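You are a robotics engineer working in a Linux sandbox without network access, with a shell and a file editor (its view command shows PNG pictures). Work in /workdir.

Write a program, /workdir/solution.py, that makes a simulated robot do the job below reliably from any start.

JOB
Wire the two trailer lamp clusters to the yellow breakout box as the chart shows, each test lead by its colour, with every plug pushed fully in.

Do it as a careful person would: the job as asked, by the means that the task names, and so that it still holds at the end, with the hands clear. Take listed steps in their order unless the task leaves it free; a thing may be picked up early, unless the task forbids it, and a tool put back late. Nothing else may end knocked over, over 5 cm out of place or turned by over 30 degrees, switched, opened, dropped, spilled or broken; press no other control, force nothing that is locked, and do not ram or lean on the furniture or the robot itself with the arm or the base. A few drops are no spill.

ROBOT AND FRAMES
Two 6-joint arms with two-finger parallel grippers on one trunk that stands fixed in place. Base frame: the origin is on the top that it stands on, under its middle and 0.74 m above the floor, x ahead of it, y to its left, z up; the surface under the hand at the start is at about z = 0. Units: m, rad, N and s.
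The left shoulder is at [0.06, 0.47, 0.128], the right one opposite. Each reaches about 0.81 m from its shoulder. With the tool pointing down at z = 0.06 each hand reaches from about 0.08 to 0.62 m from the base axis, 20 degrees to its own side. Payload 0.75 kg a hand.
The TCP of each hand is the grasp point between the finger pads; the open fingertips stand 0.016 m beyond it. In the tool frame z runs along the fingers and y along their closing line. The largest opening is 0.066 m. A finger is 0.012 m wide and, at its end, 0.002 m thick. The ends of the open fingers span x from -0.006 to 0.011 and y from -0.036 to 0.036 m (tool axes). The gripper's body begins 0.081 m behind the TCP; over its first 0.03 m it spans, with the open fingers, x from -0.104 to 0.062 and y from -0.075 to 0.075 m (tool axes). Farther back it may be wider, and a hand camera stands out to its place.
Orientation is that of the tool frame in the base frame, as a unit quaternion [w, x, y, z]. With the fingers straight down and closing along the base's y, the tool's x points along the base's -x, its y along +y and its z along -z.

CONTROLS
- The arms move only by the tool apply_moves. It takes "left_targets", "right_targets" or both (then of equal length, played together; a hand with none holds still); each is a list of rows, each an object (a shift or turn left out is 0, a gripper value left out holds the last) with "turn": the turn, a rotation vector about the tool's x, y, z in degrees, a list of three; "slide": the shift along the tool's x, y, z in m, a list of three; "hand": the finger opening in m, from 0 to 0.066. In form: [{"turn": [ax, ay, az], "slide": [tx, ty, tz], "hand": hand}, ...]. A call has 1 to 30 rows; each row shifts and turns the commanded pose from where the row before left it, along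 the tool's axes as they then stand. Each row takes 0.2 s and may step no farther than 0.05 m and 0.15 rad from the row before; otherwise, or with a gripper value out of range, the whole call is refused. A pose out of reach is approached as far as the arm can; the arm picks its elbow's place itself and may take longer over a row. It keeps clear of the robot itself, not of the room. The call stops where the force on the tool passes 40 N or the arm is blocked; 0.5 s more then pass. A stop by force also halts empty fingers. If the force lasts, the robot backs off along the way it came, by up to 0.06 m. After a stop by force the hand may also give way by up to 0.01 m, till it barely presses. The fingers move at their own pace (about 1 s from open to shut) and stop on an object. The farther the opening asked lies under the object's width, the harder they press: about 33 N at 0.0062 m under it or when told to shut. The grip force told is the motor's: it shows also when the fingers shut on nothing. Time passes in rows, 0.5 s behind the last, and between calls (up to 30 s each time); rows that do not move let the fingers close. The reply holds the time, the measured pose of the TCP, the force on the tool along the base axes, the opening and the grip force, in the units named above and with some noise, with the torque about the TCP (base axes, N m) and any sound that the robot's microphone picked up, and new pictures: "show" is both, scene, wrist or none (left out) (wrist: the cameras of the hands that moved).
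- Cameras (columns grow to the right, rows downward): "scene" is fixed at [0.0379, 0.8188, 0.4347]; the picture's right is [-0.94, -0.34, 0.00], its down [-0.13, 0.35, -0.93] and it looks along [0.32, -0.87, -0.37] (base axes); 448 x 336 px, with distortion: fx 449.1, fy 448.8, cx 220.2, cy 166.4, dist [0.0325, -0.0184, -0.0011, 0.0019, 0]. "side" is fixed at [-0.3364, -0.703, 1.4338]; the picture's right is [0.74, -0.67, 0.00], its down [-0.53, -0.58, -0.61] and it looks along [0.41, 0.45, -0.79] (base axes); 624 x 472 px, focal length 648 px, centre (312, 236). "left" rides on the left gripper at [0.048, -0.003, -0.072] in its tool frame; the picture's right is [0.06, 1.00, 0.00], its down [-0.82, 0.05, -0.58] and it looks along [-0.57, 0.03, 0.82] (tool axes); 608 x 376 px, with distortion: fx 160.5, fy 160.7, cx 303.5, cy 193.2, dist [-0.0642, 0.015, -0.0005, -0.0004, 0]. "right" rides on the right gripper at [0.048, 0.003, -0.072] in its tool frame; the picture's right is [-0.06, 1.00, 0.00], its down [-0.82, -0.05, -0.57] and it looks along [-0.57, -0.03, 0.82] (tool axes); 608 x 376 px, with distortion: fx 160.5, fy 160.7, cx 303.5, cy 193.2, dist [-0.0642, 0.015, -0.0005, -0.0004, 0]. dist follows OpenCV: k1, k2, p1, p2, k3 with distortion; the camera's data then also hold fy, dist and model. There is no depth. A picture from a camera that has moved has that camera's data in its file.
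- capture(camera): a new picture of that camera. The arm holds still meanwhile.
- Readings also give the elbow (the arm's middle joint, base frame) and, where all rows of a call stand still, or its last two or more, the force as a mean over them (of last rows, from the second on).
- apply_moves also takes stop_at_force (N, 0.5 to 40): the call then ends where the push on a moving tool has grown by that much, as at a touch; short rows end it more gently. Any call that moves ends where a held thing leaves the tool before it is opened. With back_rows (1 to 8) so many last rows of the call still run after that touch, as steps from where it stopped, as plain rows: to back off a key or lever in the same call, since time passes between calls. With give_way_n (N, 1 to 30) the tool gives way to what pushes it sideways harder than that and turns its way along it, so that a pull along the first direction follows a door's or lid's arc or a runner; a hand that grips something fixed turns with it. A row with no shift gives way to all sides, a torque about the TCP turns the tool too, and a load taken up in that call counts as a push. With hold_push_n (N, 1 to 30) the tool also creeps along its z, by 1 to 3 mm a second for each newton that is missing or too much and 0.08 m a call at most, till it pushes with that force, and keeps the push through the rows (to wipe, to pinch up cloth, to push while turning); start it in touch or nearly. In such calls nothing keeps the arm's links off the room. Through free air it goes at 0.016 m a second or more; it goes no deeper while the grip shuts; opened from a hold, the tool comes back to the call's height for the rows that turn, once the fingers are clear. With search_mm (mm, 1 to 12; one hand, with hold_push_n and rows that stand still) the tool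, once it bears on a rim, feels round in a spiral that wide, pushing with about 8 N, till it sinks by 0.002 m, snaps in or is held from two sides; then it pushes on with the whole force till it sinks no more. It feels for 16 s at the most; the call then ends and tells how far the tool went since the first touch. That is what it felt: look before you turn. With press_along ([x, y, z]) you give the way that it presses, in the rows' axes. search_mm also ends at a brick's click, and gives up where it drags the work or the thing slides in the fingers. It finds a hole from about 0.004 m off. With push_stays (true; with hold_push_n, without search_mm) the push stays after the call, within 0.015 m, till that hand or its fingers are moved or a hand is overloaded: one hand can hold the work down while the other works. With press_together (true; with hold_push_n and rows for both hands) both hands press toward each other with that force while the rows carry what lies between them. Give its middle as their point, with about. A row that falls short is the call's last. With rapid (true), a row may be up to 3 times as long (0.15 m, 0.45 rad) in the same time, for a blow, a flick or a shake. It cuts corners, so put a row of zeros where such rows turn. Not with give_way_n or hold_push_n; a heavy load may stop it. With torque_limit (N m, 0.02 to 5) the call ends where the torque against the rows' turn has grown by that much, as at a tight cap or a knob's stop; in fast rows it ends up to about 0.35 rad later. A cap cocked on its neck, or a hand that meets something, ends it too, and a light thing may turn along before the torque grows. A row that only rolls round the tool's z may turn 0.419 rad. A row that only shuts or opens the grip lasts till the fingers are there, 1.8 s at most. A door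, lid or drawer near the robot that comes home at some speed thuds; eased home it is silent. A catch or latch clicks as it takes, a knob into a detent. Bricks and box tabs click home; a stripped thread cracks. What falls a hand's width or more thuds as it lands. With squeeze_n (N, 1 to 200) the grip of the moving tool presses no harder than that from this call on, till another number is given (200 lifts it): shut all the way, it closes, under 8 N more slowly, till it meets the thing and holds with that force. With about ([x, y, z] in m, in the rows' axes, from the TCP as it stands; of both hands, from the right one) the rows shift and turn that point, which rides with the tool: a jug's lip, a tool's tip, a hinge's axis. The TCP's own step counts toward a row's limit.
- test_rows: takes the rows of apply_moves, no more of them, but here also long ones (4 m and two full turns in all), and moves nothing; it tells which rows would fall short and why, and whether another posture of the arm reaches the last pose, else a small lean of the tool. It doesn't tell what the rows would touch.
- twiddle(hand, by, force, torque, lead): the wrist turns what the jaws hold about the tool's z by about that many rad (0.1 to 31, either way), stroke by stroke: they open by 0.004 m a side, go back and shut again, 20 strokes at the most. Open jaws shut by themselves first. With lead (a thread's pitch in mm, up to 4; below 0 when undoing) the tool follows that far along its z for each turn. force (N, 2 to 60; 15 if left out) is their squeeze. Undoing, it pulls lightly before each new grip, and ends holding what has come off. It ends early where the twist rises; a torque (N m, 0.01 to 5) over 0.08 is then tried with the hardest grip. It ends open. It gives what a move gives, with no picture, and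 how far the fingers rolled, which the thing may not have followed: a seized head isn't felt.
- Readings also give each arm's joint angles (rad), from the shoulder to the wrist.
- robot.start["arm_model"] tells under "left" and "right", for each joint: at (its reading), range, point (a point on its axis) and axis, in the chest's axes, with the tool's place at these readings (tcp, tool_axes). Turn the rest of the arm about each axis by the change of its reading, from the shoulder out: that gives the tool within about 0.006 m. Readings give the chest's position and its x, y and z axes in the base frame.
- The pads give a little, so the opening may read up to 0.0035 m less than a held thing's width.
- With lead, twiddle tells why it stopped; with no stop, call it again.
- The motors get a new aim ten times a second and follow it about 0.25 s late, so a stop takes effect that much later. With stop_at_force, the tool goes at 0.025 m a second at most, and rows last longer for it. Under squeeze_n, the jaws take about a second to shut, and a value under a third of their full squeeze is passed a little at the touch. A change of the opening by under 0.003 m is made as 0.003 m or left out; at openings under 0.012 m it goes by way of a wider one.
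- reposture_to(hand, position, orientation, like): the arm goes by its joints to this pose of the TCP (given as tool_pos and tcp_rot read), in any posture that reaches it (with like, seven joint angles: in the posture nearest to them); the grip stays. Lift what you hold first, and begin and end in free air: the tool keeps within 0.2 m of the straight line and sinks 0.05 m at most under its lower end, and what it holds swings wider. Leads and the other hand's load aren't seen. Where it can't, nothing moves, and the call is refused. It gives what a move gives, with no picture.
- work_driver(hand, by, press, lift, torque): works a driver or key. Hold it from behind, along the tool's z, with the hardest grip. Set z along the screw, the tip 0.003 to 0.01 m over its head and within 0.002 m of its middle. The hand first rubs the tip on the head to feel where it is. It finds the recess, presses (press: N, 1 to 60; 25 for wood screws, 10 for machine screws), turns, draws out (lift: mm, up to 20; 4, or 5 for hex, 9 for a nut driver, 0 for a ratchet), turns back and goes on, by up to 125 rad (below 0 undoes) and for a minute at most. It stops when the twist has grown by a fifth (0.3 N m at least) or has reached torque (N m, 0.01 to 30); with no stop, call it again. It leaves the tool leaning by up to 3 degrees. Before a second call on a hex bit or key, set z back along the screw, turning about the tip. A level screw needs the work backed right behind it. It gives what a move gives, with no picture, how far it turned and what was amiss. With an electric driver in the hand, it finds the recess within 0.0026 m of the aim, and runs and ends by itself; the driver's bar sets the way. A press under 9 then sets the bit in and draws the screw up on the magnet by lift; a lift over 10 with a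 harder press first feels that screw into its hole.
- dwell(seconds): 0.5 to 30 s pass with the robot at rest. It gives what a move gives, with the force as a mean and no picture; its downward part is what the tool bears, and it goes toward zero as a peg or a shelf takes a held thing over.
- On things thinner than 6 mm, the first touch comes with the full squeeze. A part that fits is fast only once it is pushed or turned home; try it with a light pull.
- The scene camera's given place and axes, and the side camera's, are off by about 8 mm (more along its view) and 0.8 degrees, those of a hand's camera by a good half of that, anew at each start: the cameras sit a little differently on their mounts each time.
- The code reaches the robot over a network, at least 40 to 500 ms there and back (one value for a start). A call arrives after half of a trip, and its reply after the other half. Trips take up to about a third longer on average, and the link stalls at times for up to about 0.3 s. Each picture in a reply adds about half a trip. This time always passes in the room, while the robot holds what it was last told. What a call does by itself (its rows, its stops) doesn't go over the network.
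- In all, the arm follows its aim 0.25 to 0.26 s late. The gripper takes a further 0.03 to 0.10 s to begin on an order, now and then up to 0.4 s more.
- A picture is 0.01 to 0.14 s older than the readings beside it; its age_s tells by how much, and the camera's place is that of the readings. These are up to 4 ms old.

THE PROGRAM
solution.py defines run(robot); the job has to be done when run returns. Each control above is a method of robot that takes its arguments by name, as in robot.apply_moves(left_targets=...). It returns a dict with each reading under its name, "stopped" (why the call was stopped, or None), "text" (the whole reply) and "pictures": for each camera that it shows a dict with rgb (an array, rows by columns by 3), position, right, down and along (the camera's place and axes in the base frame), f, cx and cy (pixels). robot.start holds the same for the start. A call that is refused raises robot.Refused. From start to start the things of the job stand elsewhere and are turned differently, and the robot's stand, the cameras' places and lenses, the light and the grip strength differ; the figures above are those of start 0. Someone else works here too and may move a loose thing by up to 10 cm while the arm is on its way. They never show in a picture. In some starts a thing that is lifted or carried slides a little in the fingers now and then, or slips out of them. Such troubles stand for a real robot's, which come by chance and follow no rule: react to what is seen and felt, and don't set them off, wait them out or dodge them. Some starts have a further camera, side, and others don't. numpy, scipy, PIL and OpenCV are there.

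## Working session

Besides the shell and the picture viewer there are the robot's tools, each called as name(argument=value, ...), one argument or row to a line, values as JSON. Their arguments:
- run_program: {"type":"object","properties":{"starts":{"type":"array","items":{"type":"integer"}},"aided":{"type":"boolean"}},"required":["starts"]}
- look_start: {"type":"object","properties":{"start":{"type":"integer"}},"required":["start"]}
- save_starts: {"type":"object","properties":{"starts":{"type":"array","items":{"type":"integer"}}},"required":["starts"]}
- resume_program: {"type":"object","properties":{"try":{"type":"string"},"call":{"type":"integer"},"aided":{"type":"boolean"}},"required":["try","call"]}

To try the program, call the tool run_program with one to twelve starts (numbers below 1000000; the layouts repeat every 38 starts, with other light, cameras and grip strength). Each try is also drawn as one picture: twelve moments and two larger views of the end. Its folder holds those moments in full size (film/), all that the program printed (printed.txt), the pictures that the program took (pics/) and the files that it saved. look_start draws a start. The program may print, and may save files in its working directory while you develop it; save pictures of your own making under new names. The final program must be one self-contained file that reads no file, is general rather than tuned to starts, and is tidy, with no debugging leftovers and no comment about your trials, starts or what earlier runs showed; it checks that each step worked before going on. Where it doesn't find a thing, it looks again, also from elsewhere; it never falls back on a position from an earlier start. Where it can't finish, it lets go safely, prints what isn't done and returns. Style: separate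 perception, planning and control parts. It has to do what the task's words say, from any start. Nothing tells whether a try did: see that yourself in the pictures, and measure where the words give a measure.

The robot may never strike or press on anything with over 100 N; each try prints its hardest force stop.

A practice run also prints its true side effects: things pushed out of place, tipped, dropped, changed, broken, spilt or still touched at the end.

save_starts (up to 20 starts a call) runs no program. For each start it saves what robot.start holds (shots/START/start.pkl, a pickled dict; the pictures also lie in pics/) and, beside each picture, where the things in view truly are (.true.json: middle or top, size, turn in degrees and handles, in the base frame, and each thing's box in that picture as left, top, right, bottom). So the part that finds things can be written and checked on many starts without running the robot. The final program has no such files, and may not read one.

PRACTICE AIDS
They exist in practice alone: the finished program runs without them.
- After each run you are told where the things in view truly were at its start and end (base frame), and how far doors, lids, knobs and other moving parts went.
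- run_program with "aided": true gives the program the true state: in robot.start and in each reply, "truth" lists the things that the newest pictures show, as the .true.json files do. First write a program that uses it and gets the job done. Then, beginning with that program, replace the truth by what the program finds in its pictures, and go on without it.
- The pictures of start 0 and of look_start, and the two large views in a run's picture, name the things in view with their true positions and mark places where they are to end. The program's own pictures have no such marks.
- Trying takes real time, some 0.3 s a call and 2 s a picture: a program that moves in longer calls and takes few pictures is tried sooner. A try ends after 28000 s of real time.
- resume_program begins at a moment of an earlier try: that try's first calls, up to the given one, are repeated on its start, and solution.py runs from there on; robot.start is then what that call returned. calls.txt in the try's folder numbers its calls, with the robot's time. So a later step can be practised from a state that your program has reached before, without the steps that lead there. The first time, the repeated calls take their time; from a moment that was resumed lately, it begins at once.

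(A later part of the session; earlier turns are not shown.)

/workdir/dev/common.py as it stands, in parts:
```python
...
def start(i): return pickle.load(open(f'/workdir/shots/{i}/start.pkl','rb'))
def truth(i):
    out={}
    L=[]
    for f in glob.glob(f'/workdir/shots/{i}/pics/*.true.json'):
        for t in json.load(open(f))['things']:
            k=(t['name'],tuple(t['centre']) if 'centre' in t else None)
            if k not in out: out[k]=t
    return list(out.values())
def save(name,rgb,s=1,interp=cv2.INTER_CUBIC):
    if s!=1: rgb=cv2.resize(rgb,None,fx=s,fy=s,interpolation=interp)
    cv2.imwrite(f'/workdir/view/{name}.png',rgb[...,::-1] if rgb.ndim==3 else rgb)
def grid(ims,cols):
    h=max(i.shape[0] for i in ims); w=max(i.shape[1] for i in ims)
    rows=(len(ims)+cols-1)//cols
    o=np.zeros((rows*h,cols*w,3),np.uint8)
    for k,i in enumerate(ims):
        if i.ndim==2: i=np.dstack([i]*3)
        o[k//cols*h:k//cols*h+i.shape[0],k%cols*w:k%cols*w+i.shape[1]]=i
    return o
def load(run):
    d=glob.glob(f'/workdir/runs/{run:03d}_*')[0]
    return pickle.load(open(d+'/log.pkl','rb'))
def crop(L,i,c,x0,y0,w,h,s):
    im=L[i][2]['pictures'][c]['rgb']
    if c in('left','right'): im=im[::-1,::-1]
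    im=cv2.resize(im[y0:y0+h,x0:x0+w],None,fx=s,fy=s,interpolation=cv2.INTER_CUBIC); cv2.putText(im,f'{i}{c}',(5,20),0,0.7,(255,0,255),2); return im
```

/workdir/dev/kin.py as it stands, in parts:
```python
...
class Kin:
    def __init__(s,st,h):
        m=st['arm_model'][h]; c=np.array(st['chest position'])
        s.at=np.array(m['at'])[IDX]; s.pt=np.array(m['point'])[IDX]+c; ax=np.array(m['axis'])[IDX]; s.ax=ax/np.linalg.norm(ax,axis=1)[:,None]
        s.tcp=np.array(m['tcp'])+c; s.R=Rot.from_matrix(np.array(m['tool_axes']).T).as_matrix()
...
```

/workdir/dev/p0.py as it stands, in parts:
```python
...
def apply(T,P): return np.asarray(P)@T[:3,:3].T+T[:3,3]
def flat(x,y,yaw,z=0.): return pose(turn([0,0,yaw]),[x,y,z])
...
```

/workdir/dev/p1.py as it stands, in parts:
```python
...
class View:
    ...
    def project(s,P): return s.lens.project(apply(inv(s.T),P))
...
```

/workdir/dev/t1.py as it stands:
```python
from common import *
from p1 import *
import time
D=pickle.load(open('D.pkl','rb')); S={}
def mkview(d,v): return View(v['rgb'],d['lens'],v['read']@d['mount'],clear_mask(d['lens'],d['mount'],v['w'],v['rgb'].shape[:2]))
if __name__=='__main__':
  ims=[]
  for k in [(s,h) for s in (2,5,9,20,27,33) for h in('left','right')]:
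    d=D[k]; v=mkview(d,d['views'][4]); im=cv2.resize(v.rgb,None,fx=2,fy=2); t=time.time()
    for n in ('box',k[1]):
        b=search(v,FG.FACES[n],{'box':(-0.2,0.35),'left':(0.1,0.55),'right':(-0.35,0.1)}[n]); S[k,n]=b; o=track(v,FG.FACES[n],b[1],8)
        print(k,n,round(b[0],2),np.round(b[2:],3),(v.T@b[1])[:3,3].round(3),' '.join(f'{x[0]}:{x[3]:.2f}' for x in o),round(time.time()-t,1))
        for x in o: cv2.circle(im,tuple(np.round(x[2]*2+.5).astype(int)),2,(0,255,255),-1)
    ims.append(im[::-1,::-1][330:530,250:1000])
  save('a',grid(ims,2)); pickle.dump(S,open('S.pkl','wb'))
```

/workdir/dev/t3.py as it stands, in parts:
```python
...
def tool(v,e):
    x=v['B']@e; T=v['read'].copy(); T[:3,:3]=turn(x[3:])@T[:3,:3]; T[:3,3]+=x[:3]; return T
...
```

View /workdir/view/a.png

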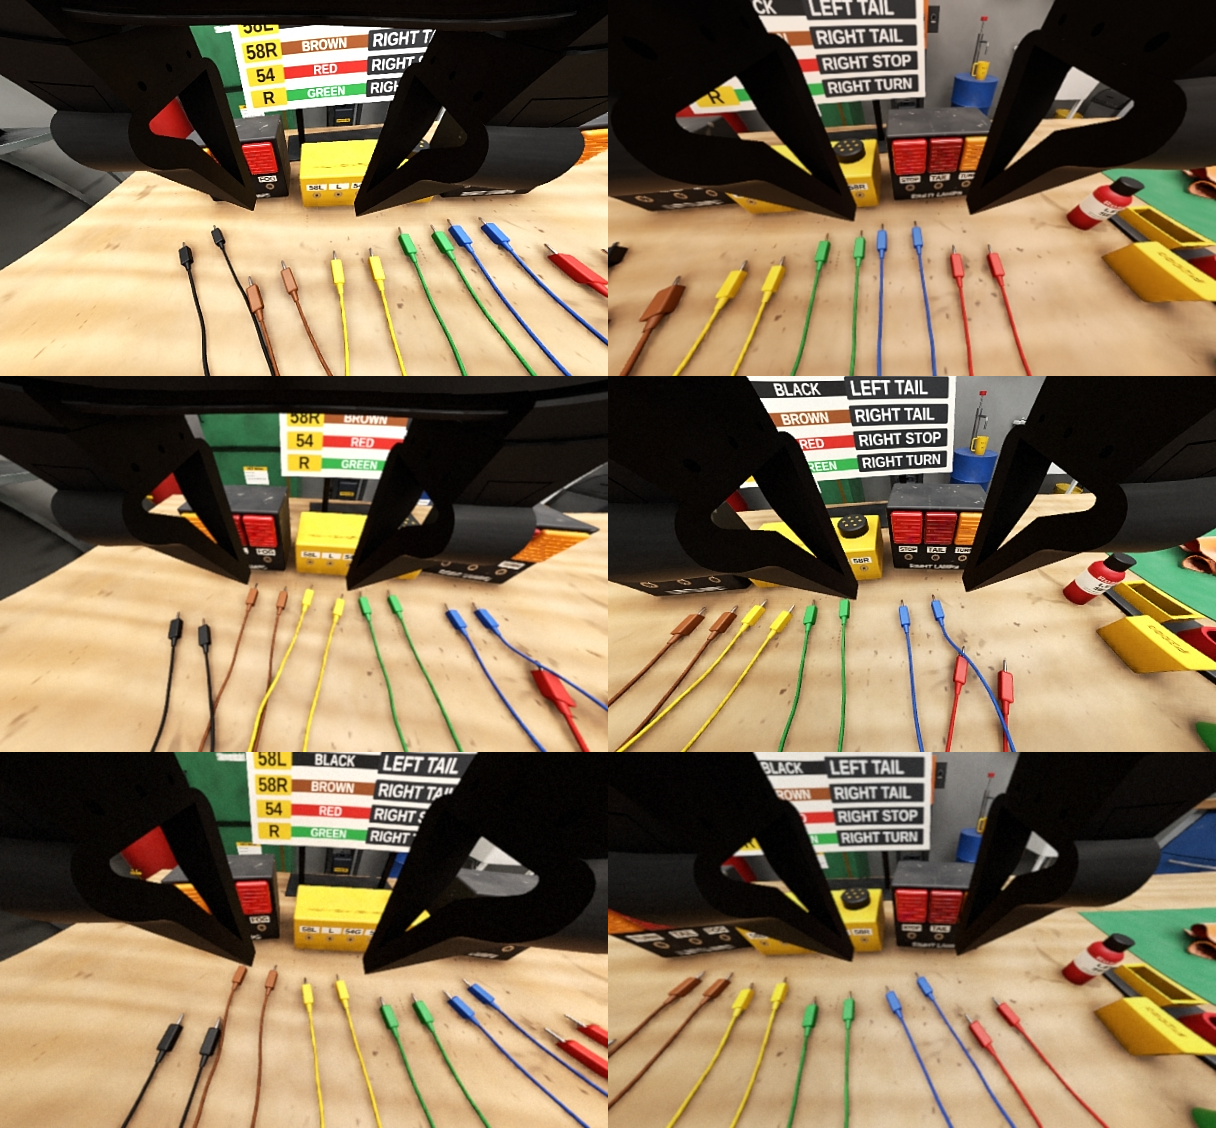

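```bash
cd /workdir/dev; cat > v2.py <<'E'
from common import *
L=load(11)
ims=[]
for i,l in enumerate(L):
    if 'pictures' in l[2] and 'right' in l[2]['pictures']: print(i,l[2].get('right_tool_pos'),l[2].get('right_gripper_width'))
for i in (1,2,3,7,12,15): ims.append(crop(L,i,'right',204,130,200,150,3))
save('a',grid(ims,2))
E
python v2.py
```

```text
0 [0.4657, -0.1573, 0.0487] 0.0238
1 [0.448, -0.158, 0.0417] 0.0238
2 [0.4578, -0.1575, 0.048] 0.0238
3 [0.4573, -0.1539, 0.0484] 0.0119
4 [0.4573, -0.154, 0.0484] 0.0119
5 [0.4573, -0.1538, 0.0484] 0.0117
6 [0.4573, -0.1537, 0.0484] 0.0117
7 [0.4573, -0.1537, 0.0484] 0.0117
8 [0.4574, -0.1536, 0.0485] 0.0117
9 [0.4576, -0.1536, 0.0484] 0.0117
10 [0.4578, -0.1537, 0.0484] 0.0117
11 [0.4594, -0.1541, 0.0485] 0.0117
12 [0.4603, -0.154, 0.0486] 0.0117
14 [0.4605, -0.1538, 0.0484] 0.0117
15 [0.4598, -0.1542, 0.0483] 0.0298
16 [0.4082, -0.1614, 0.0789] 0.0658
17 [0.4096, -0.1986, 0.0697] 0.0658
```

View /workdir/view/a.png

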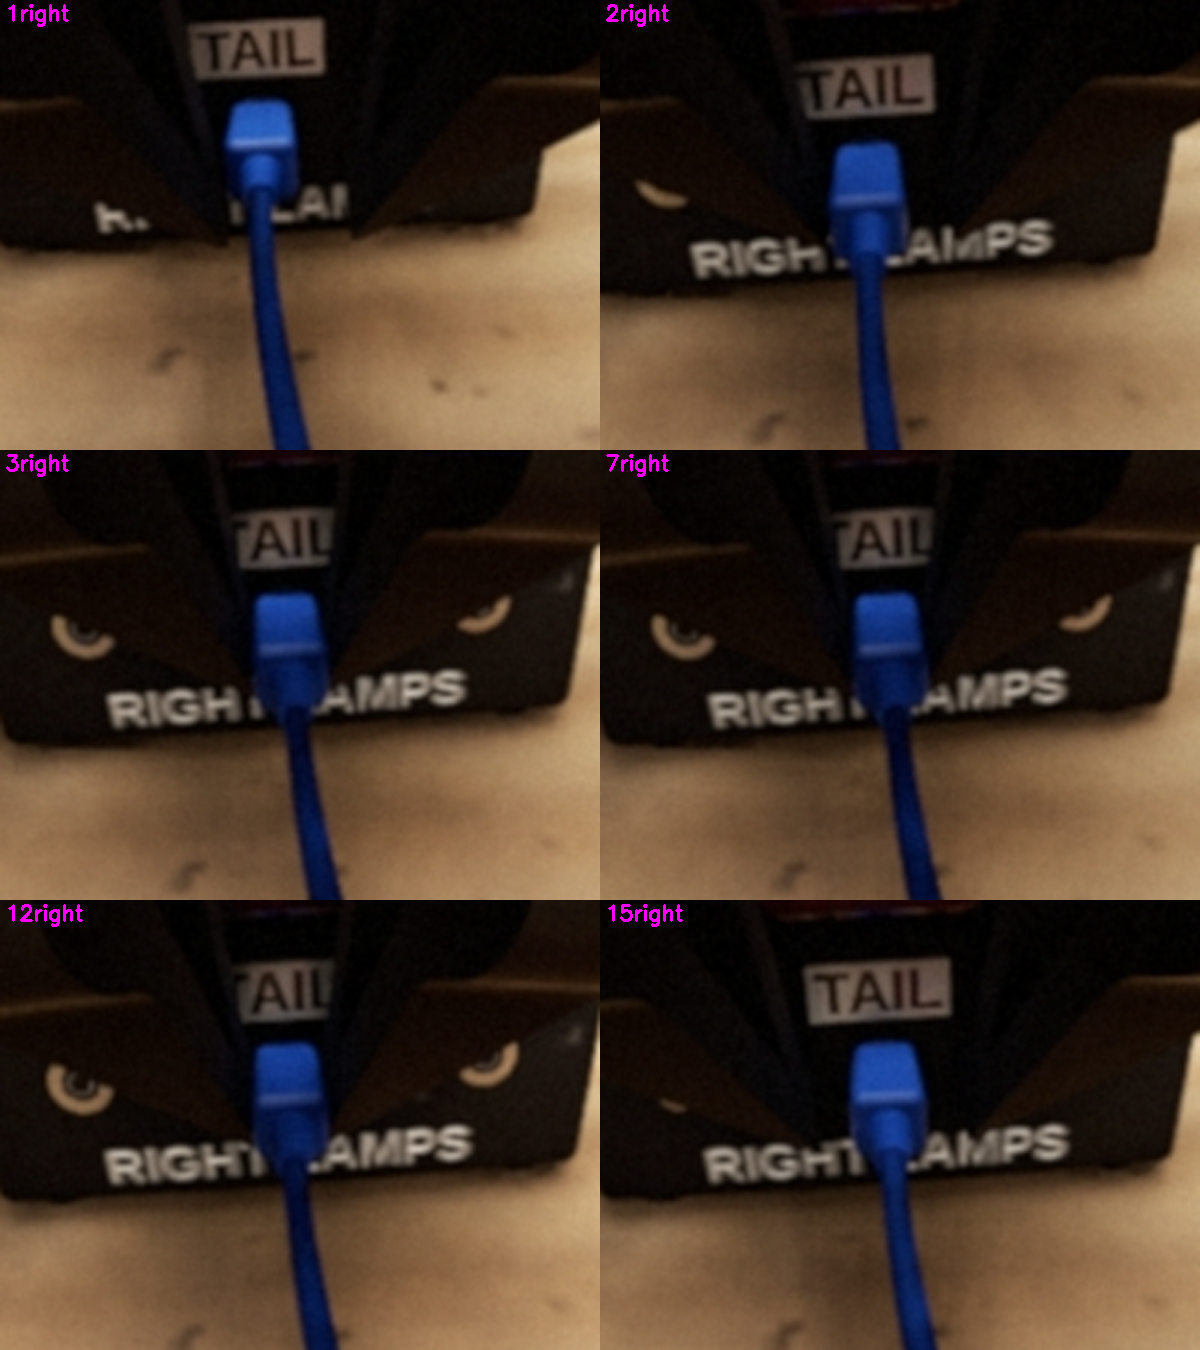

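```bash
cd /workdir/dev; cat > c1.py <<'E'
from t3 import *
D,out=pickle.load(open('D3.pkl','rb'))
def plugs(s):
    P=[]
    for t in truth(s):
        if t['name'].endswith(' plug'):
            a=np.radians(t['yaw']+90); c=np.array(t['centre'][:2])-1e-3*np.array([np.cos(a),np.sin(a)])
            if not any(np.linalg.norm(c-p[1][:2])<0.005 for p in P): P.append((t['name'].split()[0],np.r_[c,a]))
    return P
BOX=np.array([[x,y,z] for x in(-13,13) for y in(-6.5,6.5) for z in(0,13)])*MM
def views(s):
    for hi,h in enumerate(H):
        d=D[s,h]
        for k,v in enumerate(d['views']):
            V=mkview(d,v); V.T=tool(v,out[s][1][hi])@d['mount']; yield h,k,V
if __name__=='__main__':
  ims=[]
  for s in (2,9,20,33):
    P=plugs(s)
    for h,k,V in views(s):
        if (h,k) not in (('left',9),('right',8)): continue
        im=cv2.resize(V.rgb,None,fx=3,fy=3,interpolation=cv2.INTER_CUBIC)
        for n,p in P:
            Q=apply(inv(V.T)@flat(*p),BOX)
            if Q[:,2].min()<0.02: continue
            uv=V.lens.project(Q)*3+1
            cv2.polylines(im,[np.round(cv2.convexHull(uv.astype(np.float32))).astype(np.int32)],True,(255,0,255),1)
        ims.append(im[::-1,::-1][700:,500:1300])
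  save('a',grid(ims,2))
E
python c1.py
```

```text
(no output)
```

View /workdir/view/a.png

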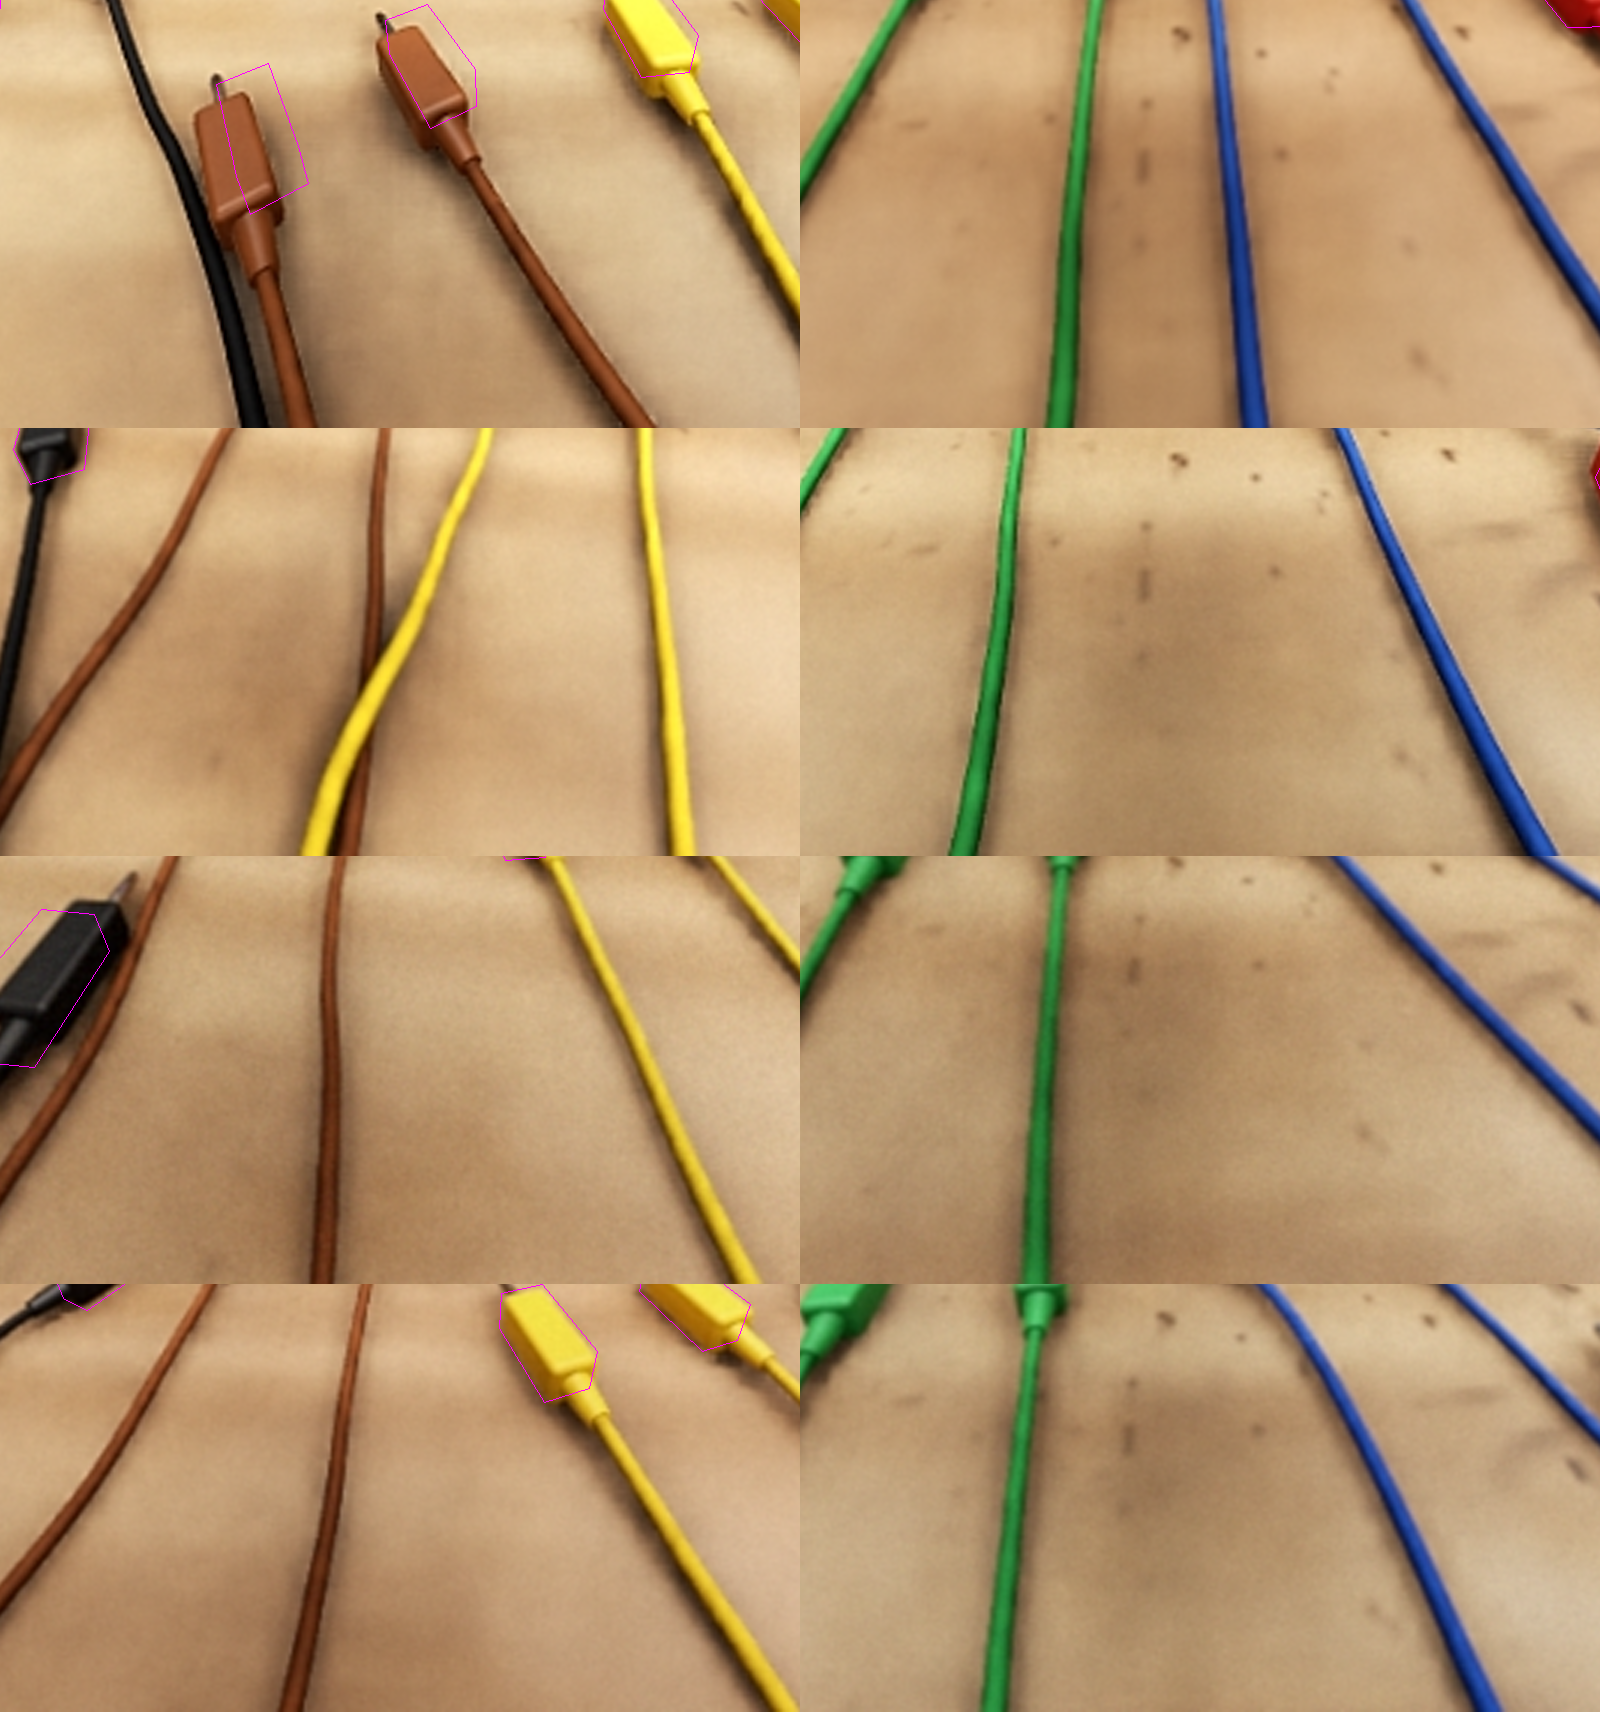

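```bash
cd /workdir/dev; cat > c2.py <<'E'
from c1 import *
def ground(V,z=0.):
    h,w=V.mask.shape
    if not hasattr(V.lens,'rays'): V.lens.rays=V.lens.ray(np.stack(np.meshgrid(np.arange(w),np.arange(h)),-1)).reshape(h,w,3)
    d=V.lens.rays@V.T[:3,:3].T; t=(z-V.T[2,3])/np.minimum(d[...,2],-1e-3)
    return V.T[:3,3]+d*t[...,None]
if __name__=='__main__':
  A=np.full((700,700,3),255,np.uint8); B=A.copy()
  for s in (0,1,14,2,5,9,20,27,33):
    for h,k,V in views(s):
        if V.T[2,3]<0.08: continue
        G=ground(V); F=out[s][2]
        ok=(V.mask>0)&(G[...,0]>0.1)&(G[...,0]<F[:,0].min()-0.02)&(G[...,1]>-0.27)&(G[...,1]<0.42)
        if ok.sum()<5000: continue
        im=cv2.GaussianBlur(V.img,(0,0),0.8)
        b=np.median(im[ok],0)
        g=np.hypot(cv2.Sobel(im,-1,1,0),cv2.Sobel(im,-1,0,1)).max(2)/8
        ok&=g<5
        c=im[ok]; f=np.log((c+8)/(b+8)); 
        w=np.minimum(1,np.abs(f).max(1)*0.15+0.002); pick=np.random.rand(len(w))<w
        col=np.clip(c/b*[215,180,135],0,255)[pick].astype(np.uint8); f=f[pick]
        x=np.clip(350+(f[:,0]-f[:,1])*150,0,699).astype(int); y=np.clip(350-(f[:,2]-f[:,1])*150,0,699).astype(int); A[y,x]=col
        y=np.clip(100-f[:,1]*200,0,699).astype(int); B[y,x]=col
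    print(s,b)
  for I in(A,B):
    for k in range(-2,3): I[:,350+150*k]=200
  for k in range(-2,3): A[350+150*k]=200
  for k in range(3): B[100+200*k]=200
  save('a',np.hstack([A,B]))
E
python c2.py
```

```text
0 [188.11 158.24 116.2 ]
1 [233.93 197.88 154.88]
14 [196.53 168.46 126.75]
2 [187.25 149.32 108.61]
5 [219.33 181.04 137.91]
9 [213.23 183.03 138.33]
20 [202.17 169.76 126.32]
27 [207.22 171.04 127.49]
33 [214.51 183.66 142.61]
```

View /workdir/view/a.png

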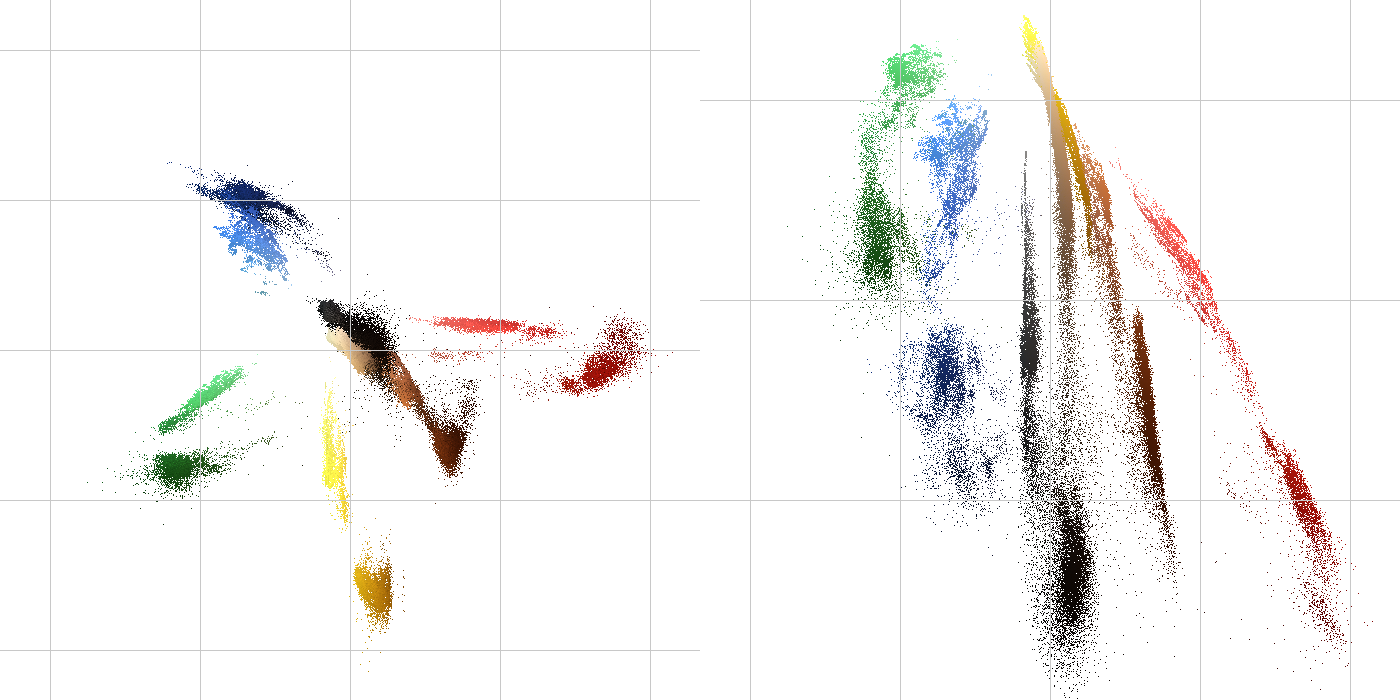

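```bash
cd /workdir/dev; python - <<'E'
from common import *
st=start(0); print(st.keys()); 
for h in('left','right'):
    m=st['arm_model'][h]; print({k:np.round(v,3).tolist() for k,v in m.items() if k in('range','point','axis','at')})
seen=set()
import re
for f in sorted(glob.glob('/workdir/runs/*/log.pkl')):
    L=pickle.load(open(f,'rb'))
    for l in L:
        for t in l[2].get('text','').split('\n'):
            if not t.startswith(('left','right','chest','time')):
                k=re.sub(r'[-\d.]+','#',t)
                if k not in seen: seen.add(k); print(l[0],'|',t[:330],'|',l[2].get('stopped'),'|',[x for x in l[2] if not x.startswith(('left','right','chest'))])
E
```

```text
dict_keys(['stopped', 'text', 'time_s', 'left_tool_pos', 'left_tcp_rot', 'left_force', 'left_torque', 'left_gripper_width', 'left_finger_force', 'left_joint angles', 'left_elbow', 'right_tool_pos', 'right_tcp_rot', 'right_force', 'right_torque', 'right_gripper_width', 'right_finger_force', 'right_joint angles', 'right_elbow', 'chest position', 'chest axes', 'pictures', 'arm_model'])
{'at': [0.881, 0.179, 0.0, 1.11, 0.0, 1.867, 0.878], 'range': [[-3.054, 3.054], [-1.815, 1.222], [0.0, 0.0], [0.035, 3.107], [-3.054, 3.054], [-1.833, 2.199], [-3.054, 3.054]], 'point': [[0.06, 0.47, -0.048], [0.06, 0.47, 0.0], [0.06, 0.47, 0.0], [0.131, 0.384, 0.285], [0.254, 0.236, 0.34], [0.315, 0.162, 0.368], [0.314, 0.163, 0.264]], 'axis': [[0.0, 0.0, -1.0], [0.771, 0.637, 0.0], [0.0, 0.0, 0.0], [0.771, 0.637, 0.0], [-0.612, 0.741, -0.278], [0.771, 0.637, -0.0], [0.009, -0.01, 1.0]]}
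{'at': [0.919, 0.364, 0.0, 1.02, 0.0, 1.773, 0.915], 'range': [[-3.054, 3.054], [-1.815, 1.222], [0.0, 0.0], [0.035, 3.107], [-3.054, 3.054], [-1.833, 2.199], [-3.054, 3.054]], 'point': [[0.06, -0.47, -0.048], [0.06, -0.47, 0.0], [0.06, -0.47, 0.0], [0.159, -0.341, 0.259], [0.278, -0.184, 0.296], [0.337, -0.106, 0.315], [0.336, -0.108, 0.21]], 'axis': [[0.0, 0.0, 1.0], [-0.795, 0.606, 0.0], [0.0, 0.0, 0.0], [-0.795, 0.606, 0.0], [0.596, 0.781, 0.186], [-0.795, 0.606, 0.0], [-0.01, -0.012, -1.0]]}
capture | taken | None | ['stopped', 'text', 'taken', 'truth', 'pictures']
apply_moves | the right tool went since the first touch: [0.0371, -0.001, 0.0112] | stopped in row 3 (right hand): it sank and bears again, or is held from two sides; the commanded pose is now the measured one | ['stopped', 'text', 'time_s', 'the right tool went since the first touch', 'stopped in row 3 (right hand)', 'truth', 'pictures']
apply_moves | stopped in row 3 (right hand): it sank and bears again, or is held from two sides; the commanded pose is now the measured one | stopped in row 3 (right hand): it sank and bears again, or is held from two sides; the commanded pose is now the measured one | ['stopped', 'text', 'time_s', 'the right tool went since the first touch', 'stopped in row 3 (right hand)', 'truth', 'pictures']
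apply_moves | stops so far: 1, the hardest at 42 N | stopped in row 4 (right hand): the force on the tool passed its limit at 42 N (the readings are from after the stop); the commanded pose is now the measured one | ['stopped', 'text', 'time_s', 'stops so far', 'stopped in row 4 (right hand)', 'truth', 'pictures']
apply_moves | stopped in row 4 (right hand): the force on the tool passed its limit at 42 N (the readings are from after the stop); the commanded pose is now the measured one | stopped in row 4 (right hand): the force on the tool passed its limit at 42 N (the readings are from after the stop); the commanded pose is now the measured one | ['stopped', 'text', 'time_s', 'stops so far', 'stopped in row 4 (right hand)', 'truth', 'pictures']
apply_moves | heard: snap | None | ['stopped', 'text', 'time_s', 'heard', 'truth', 'pictures']
```

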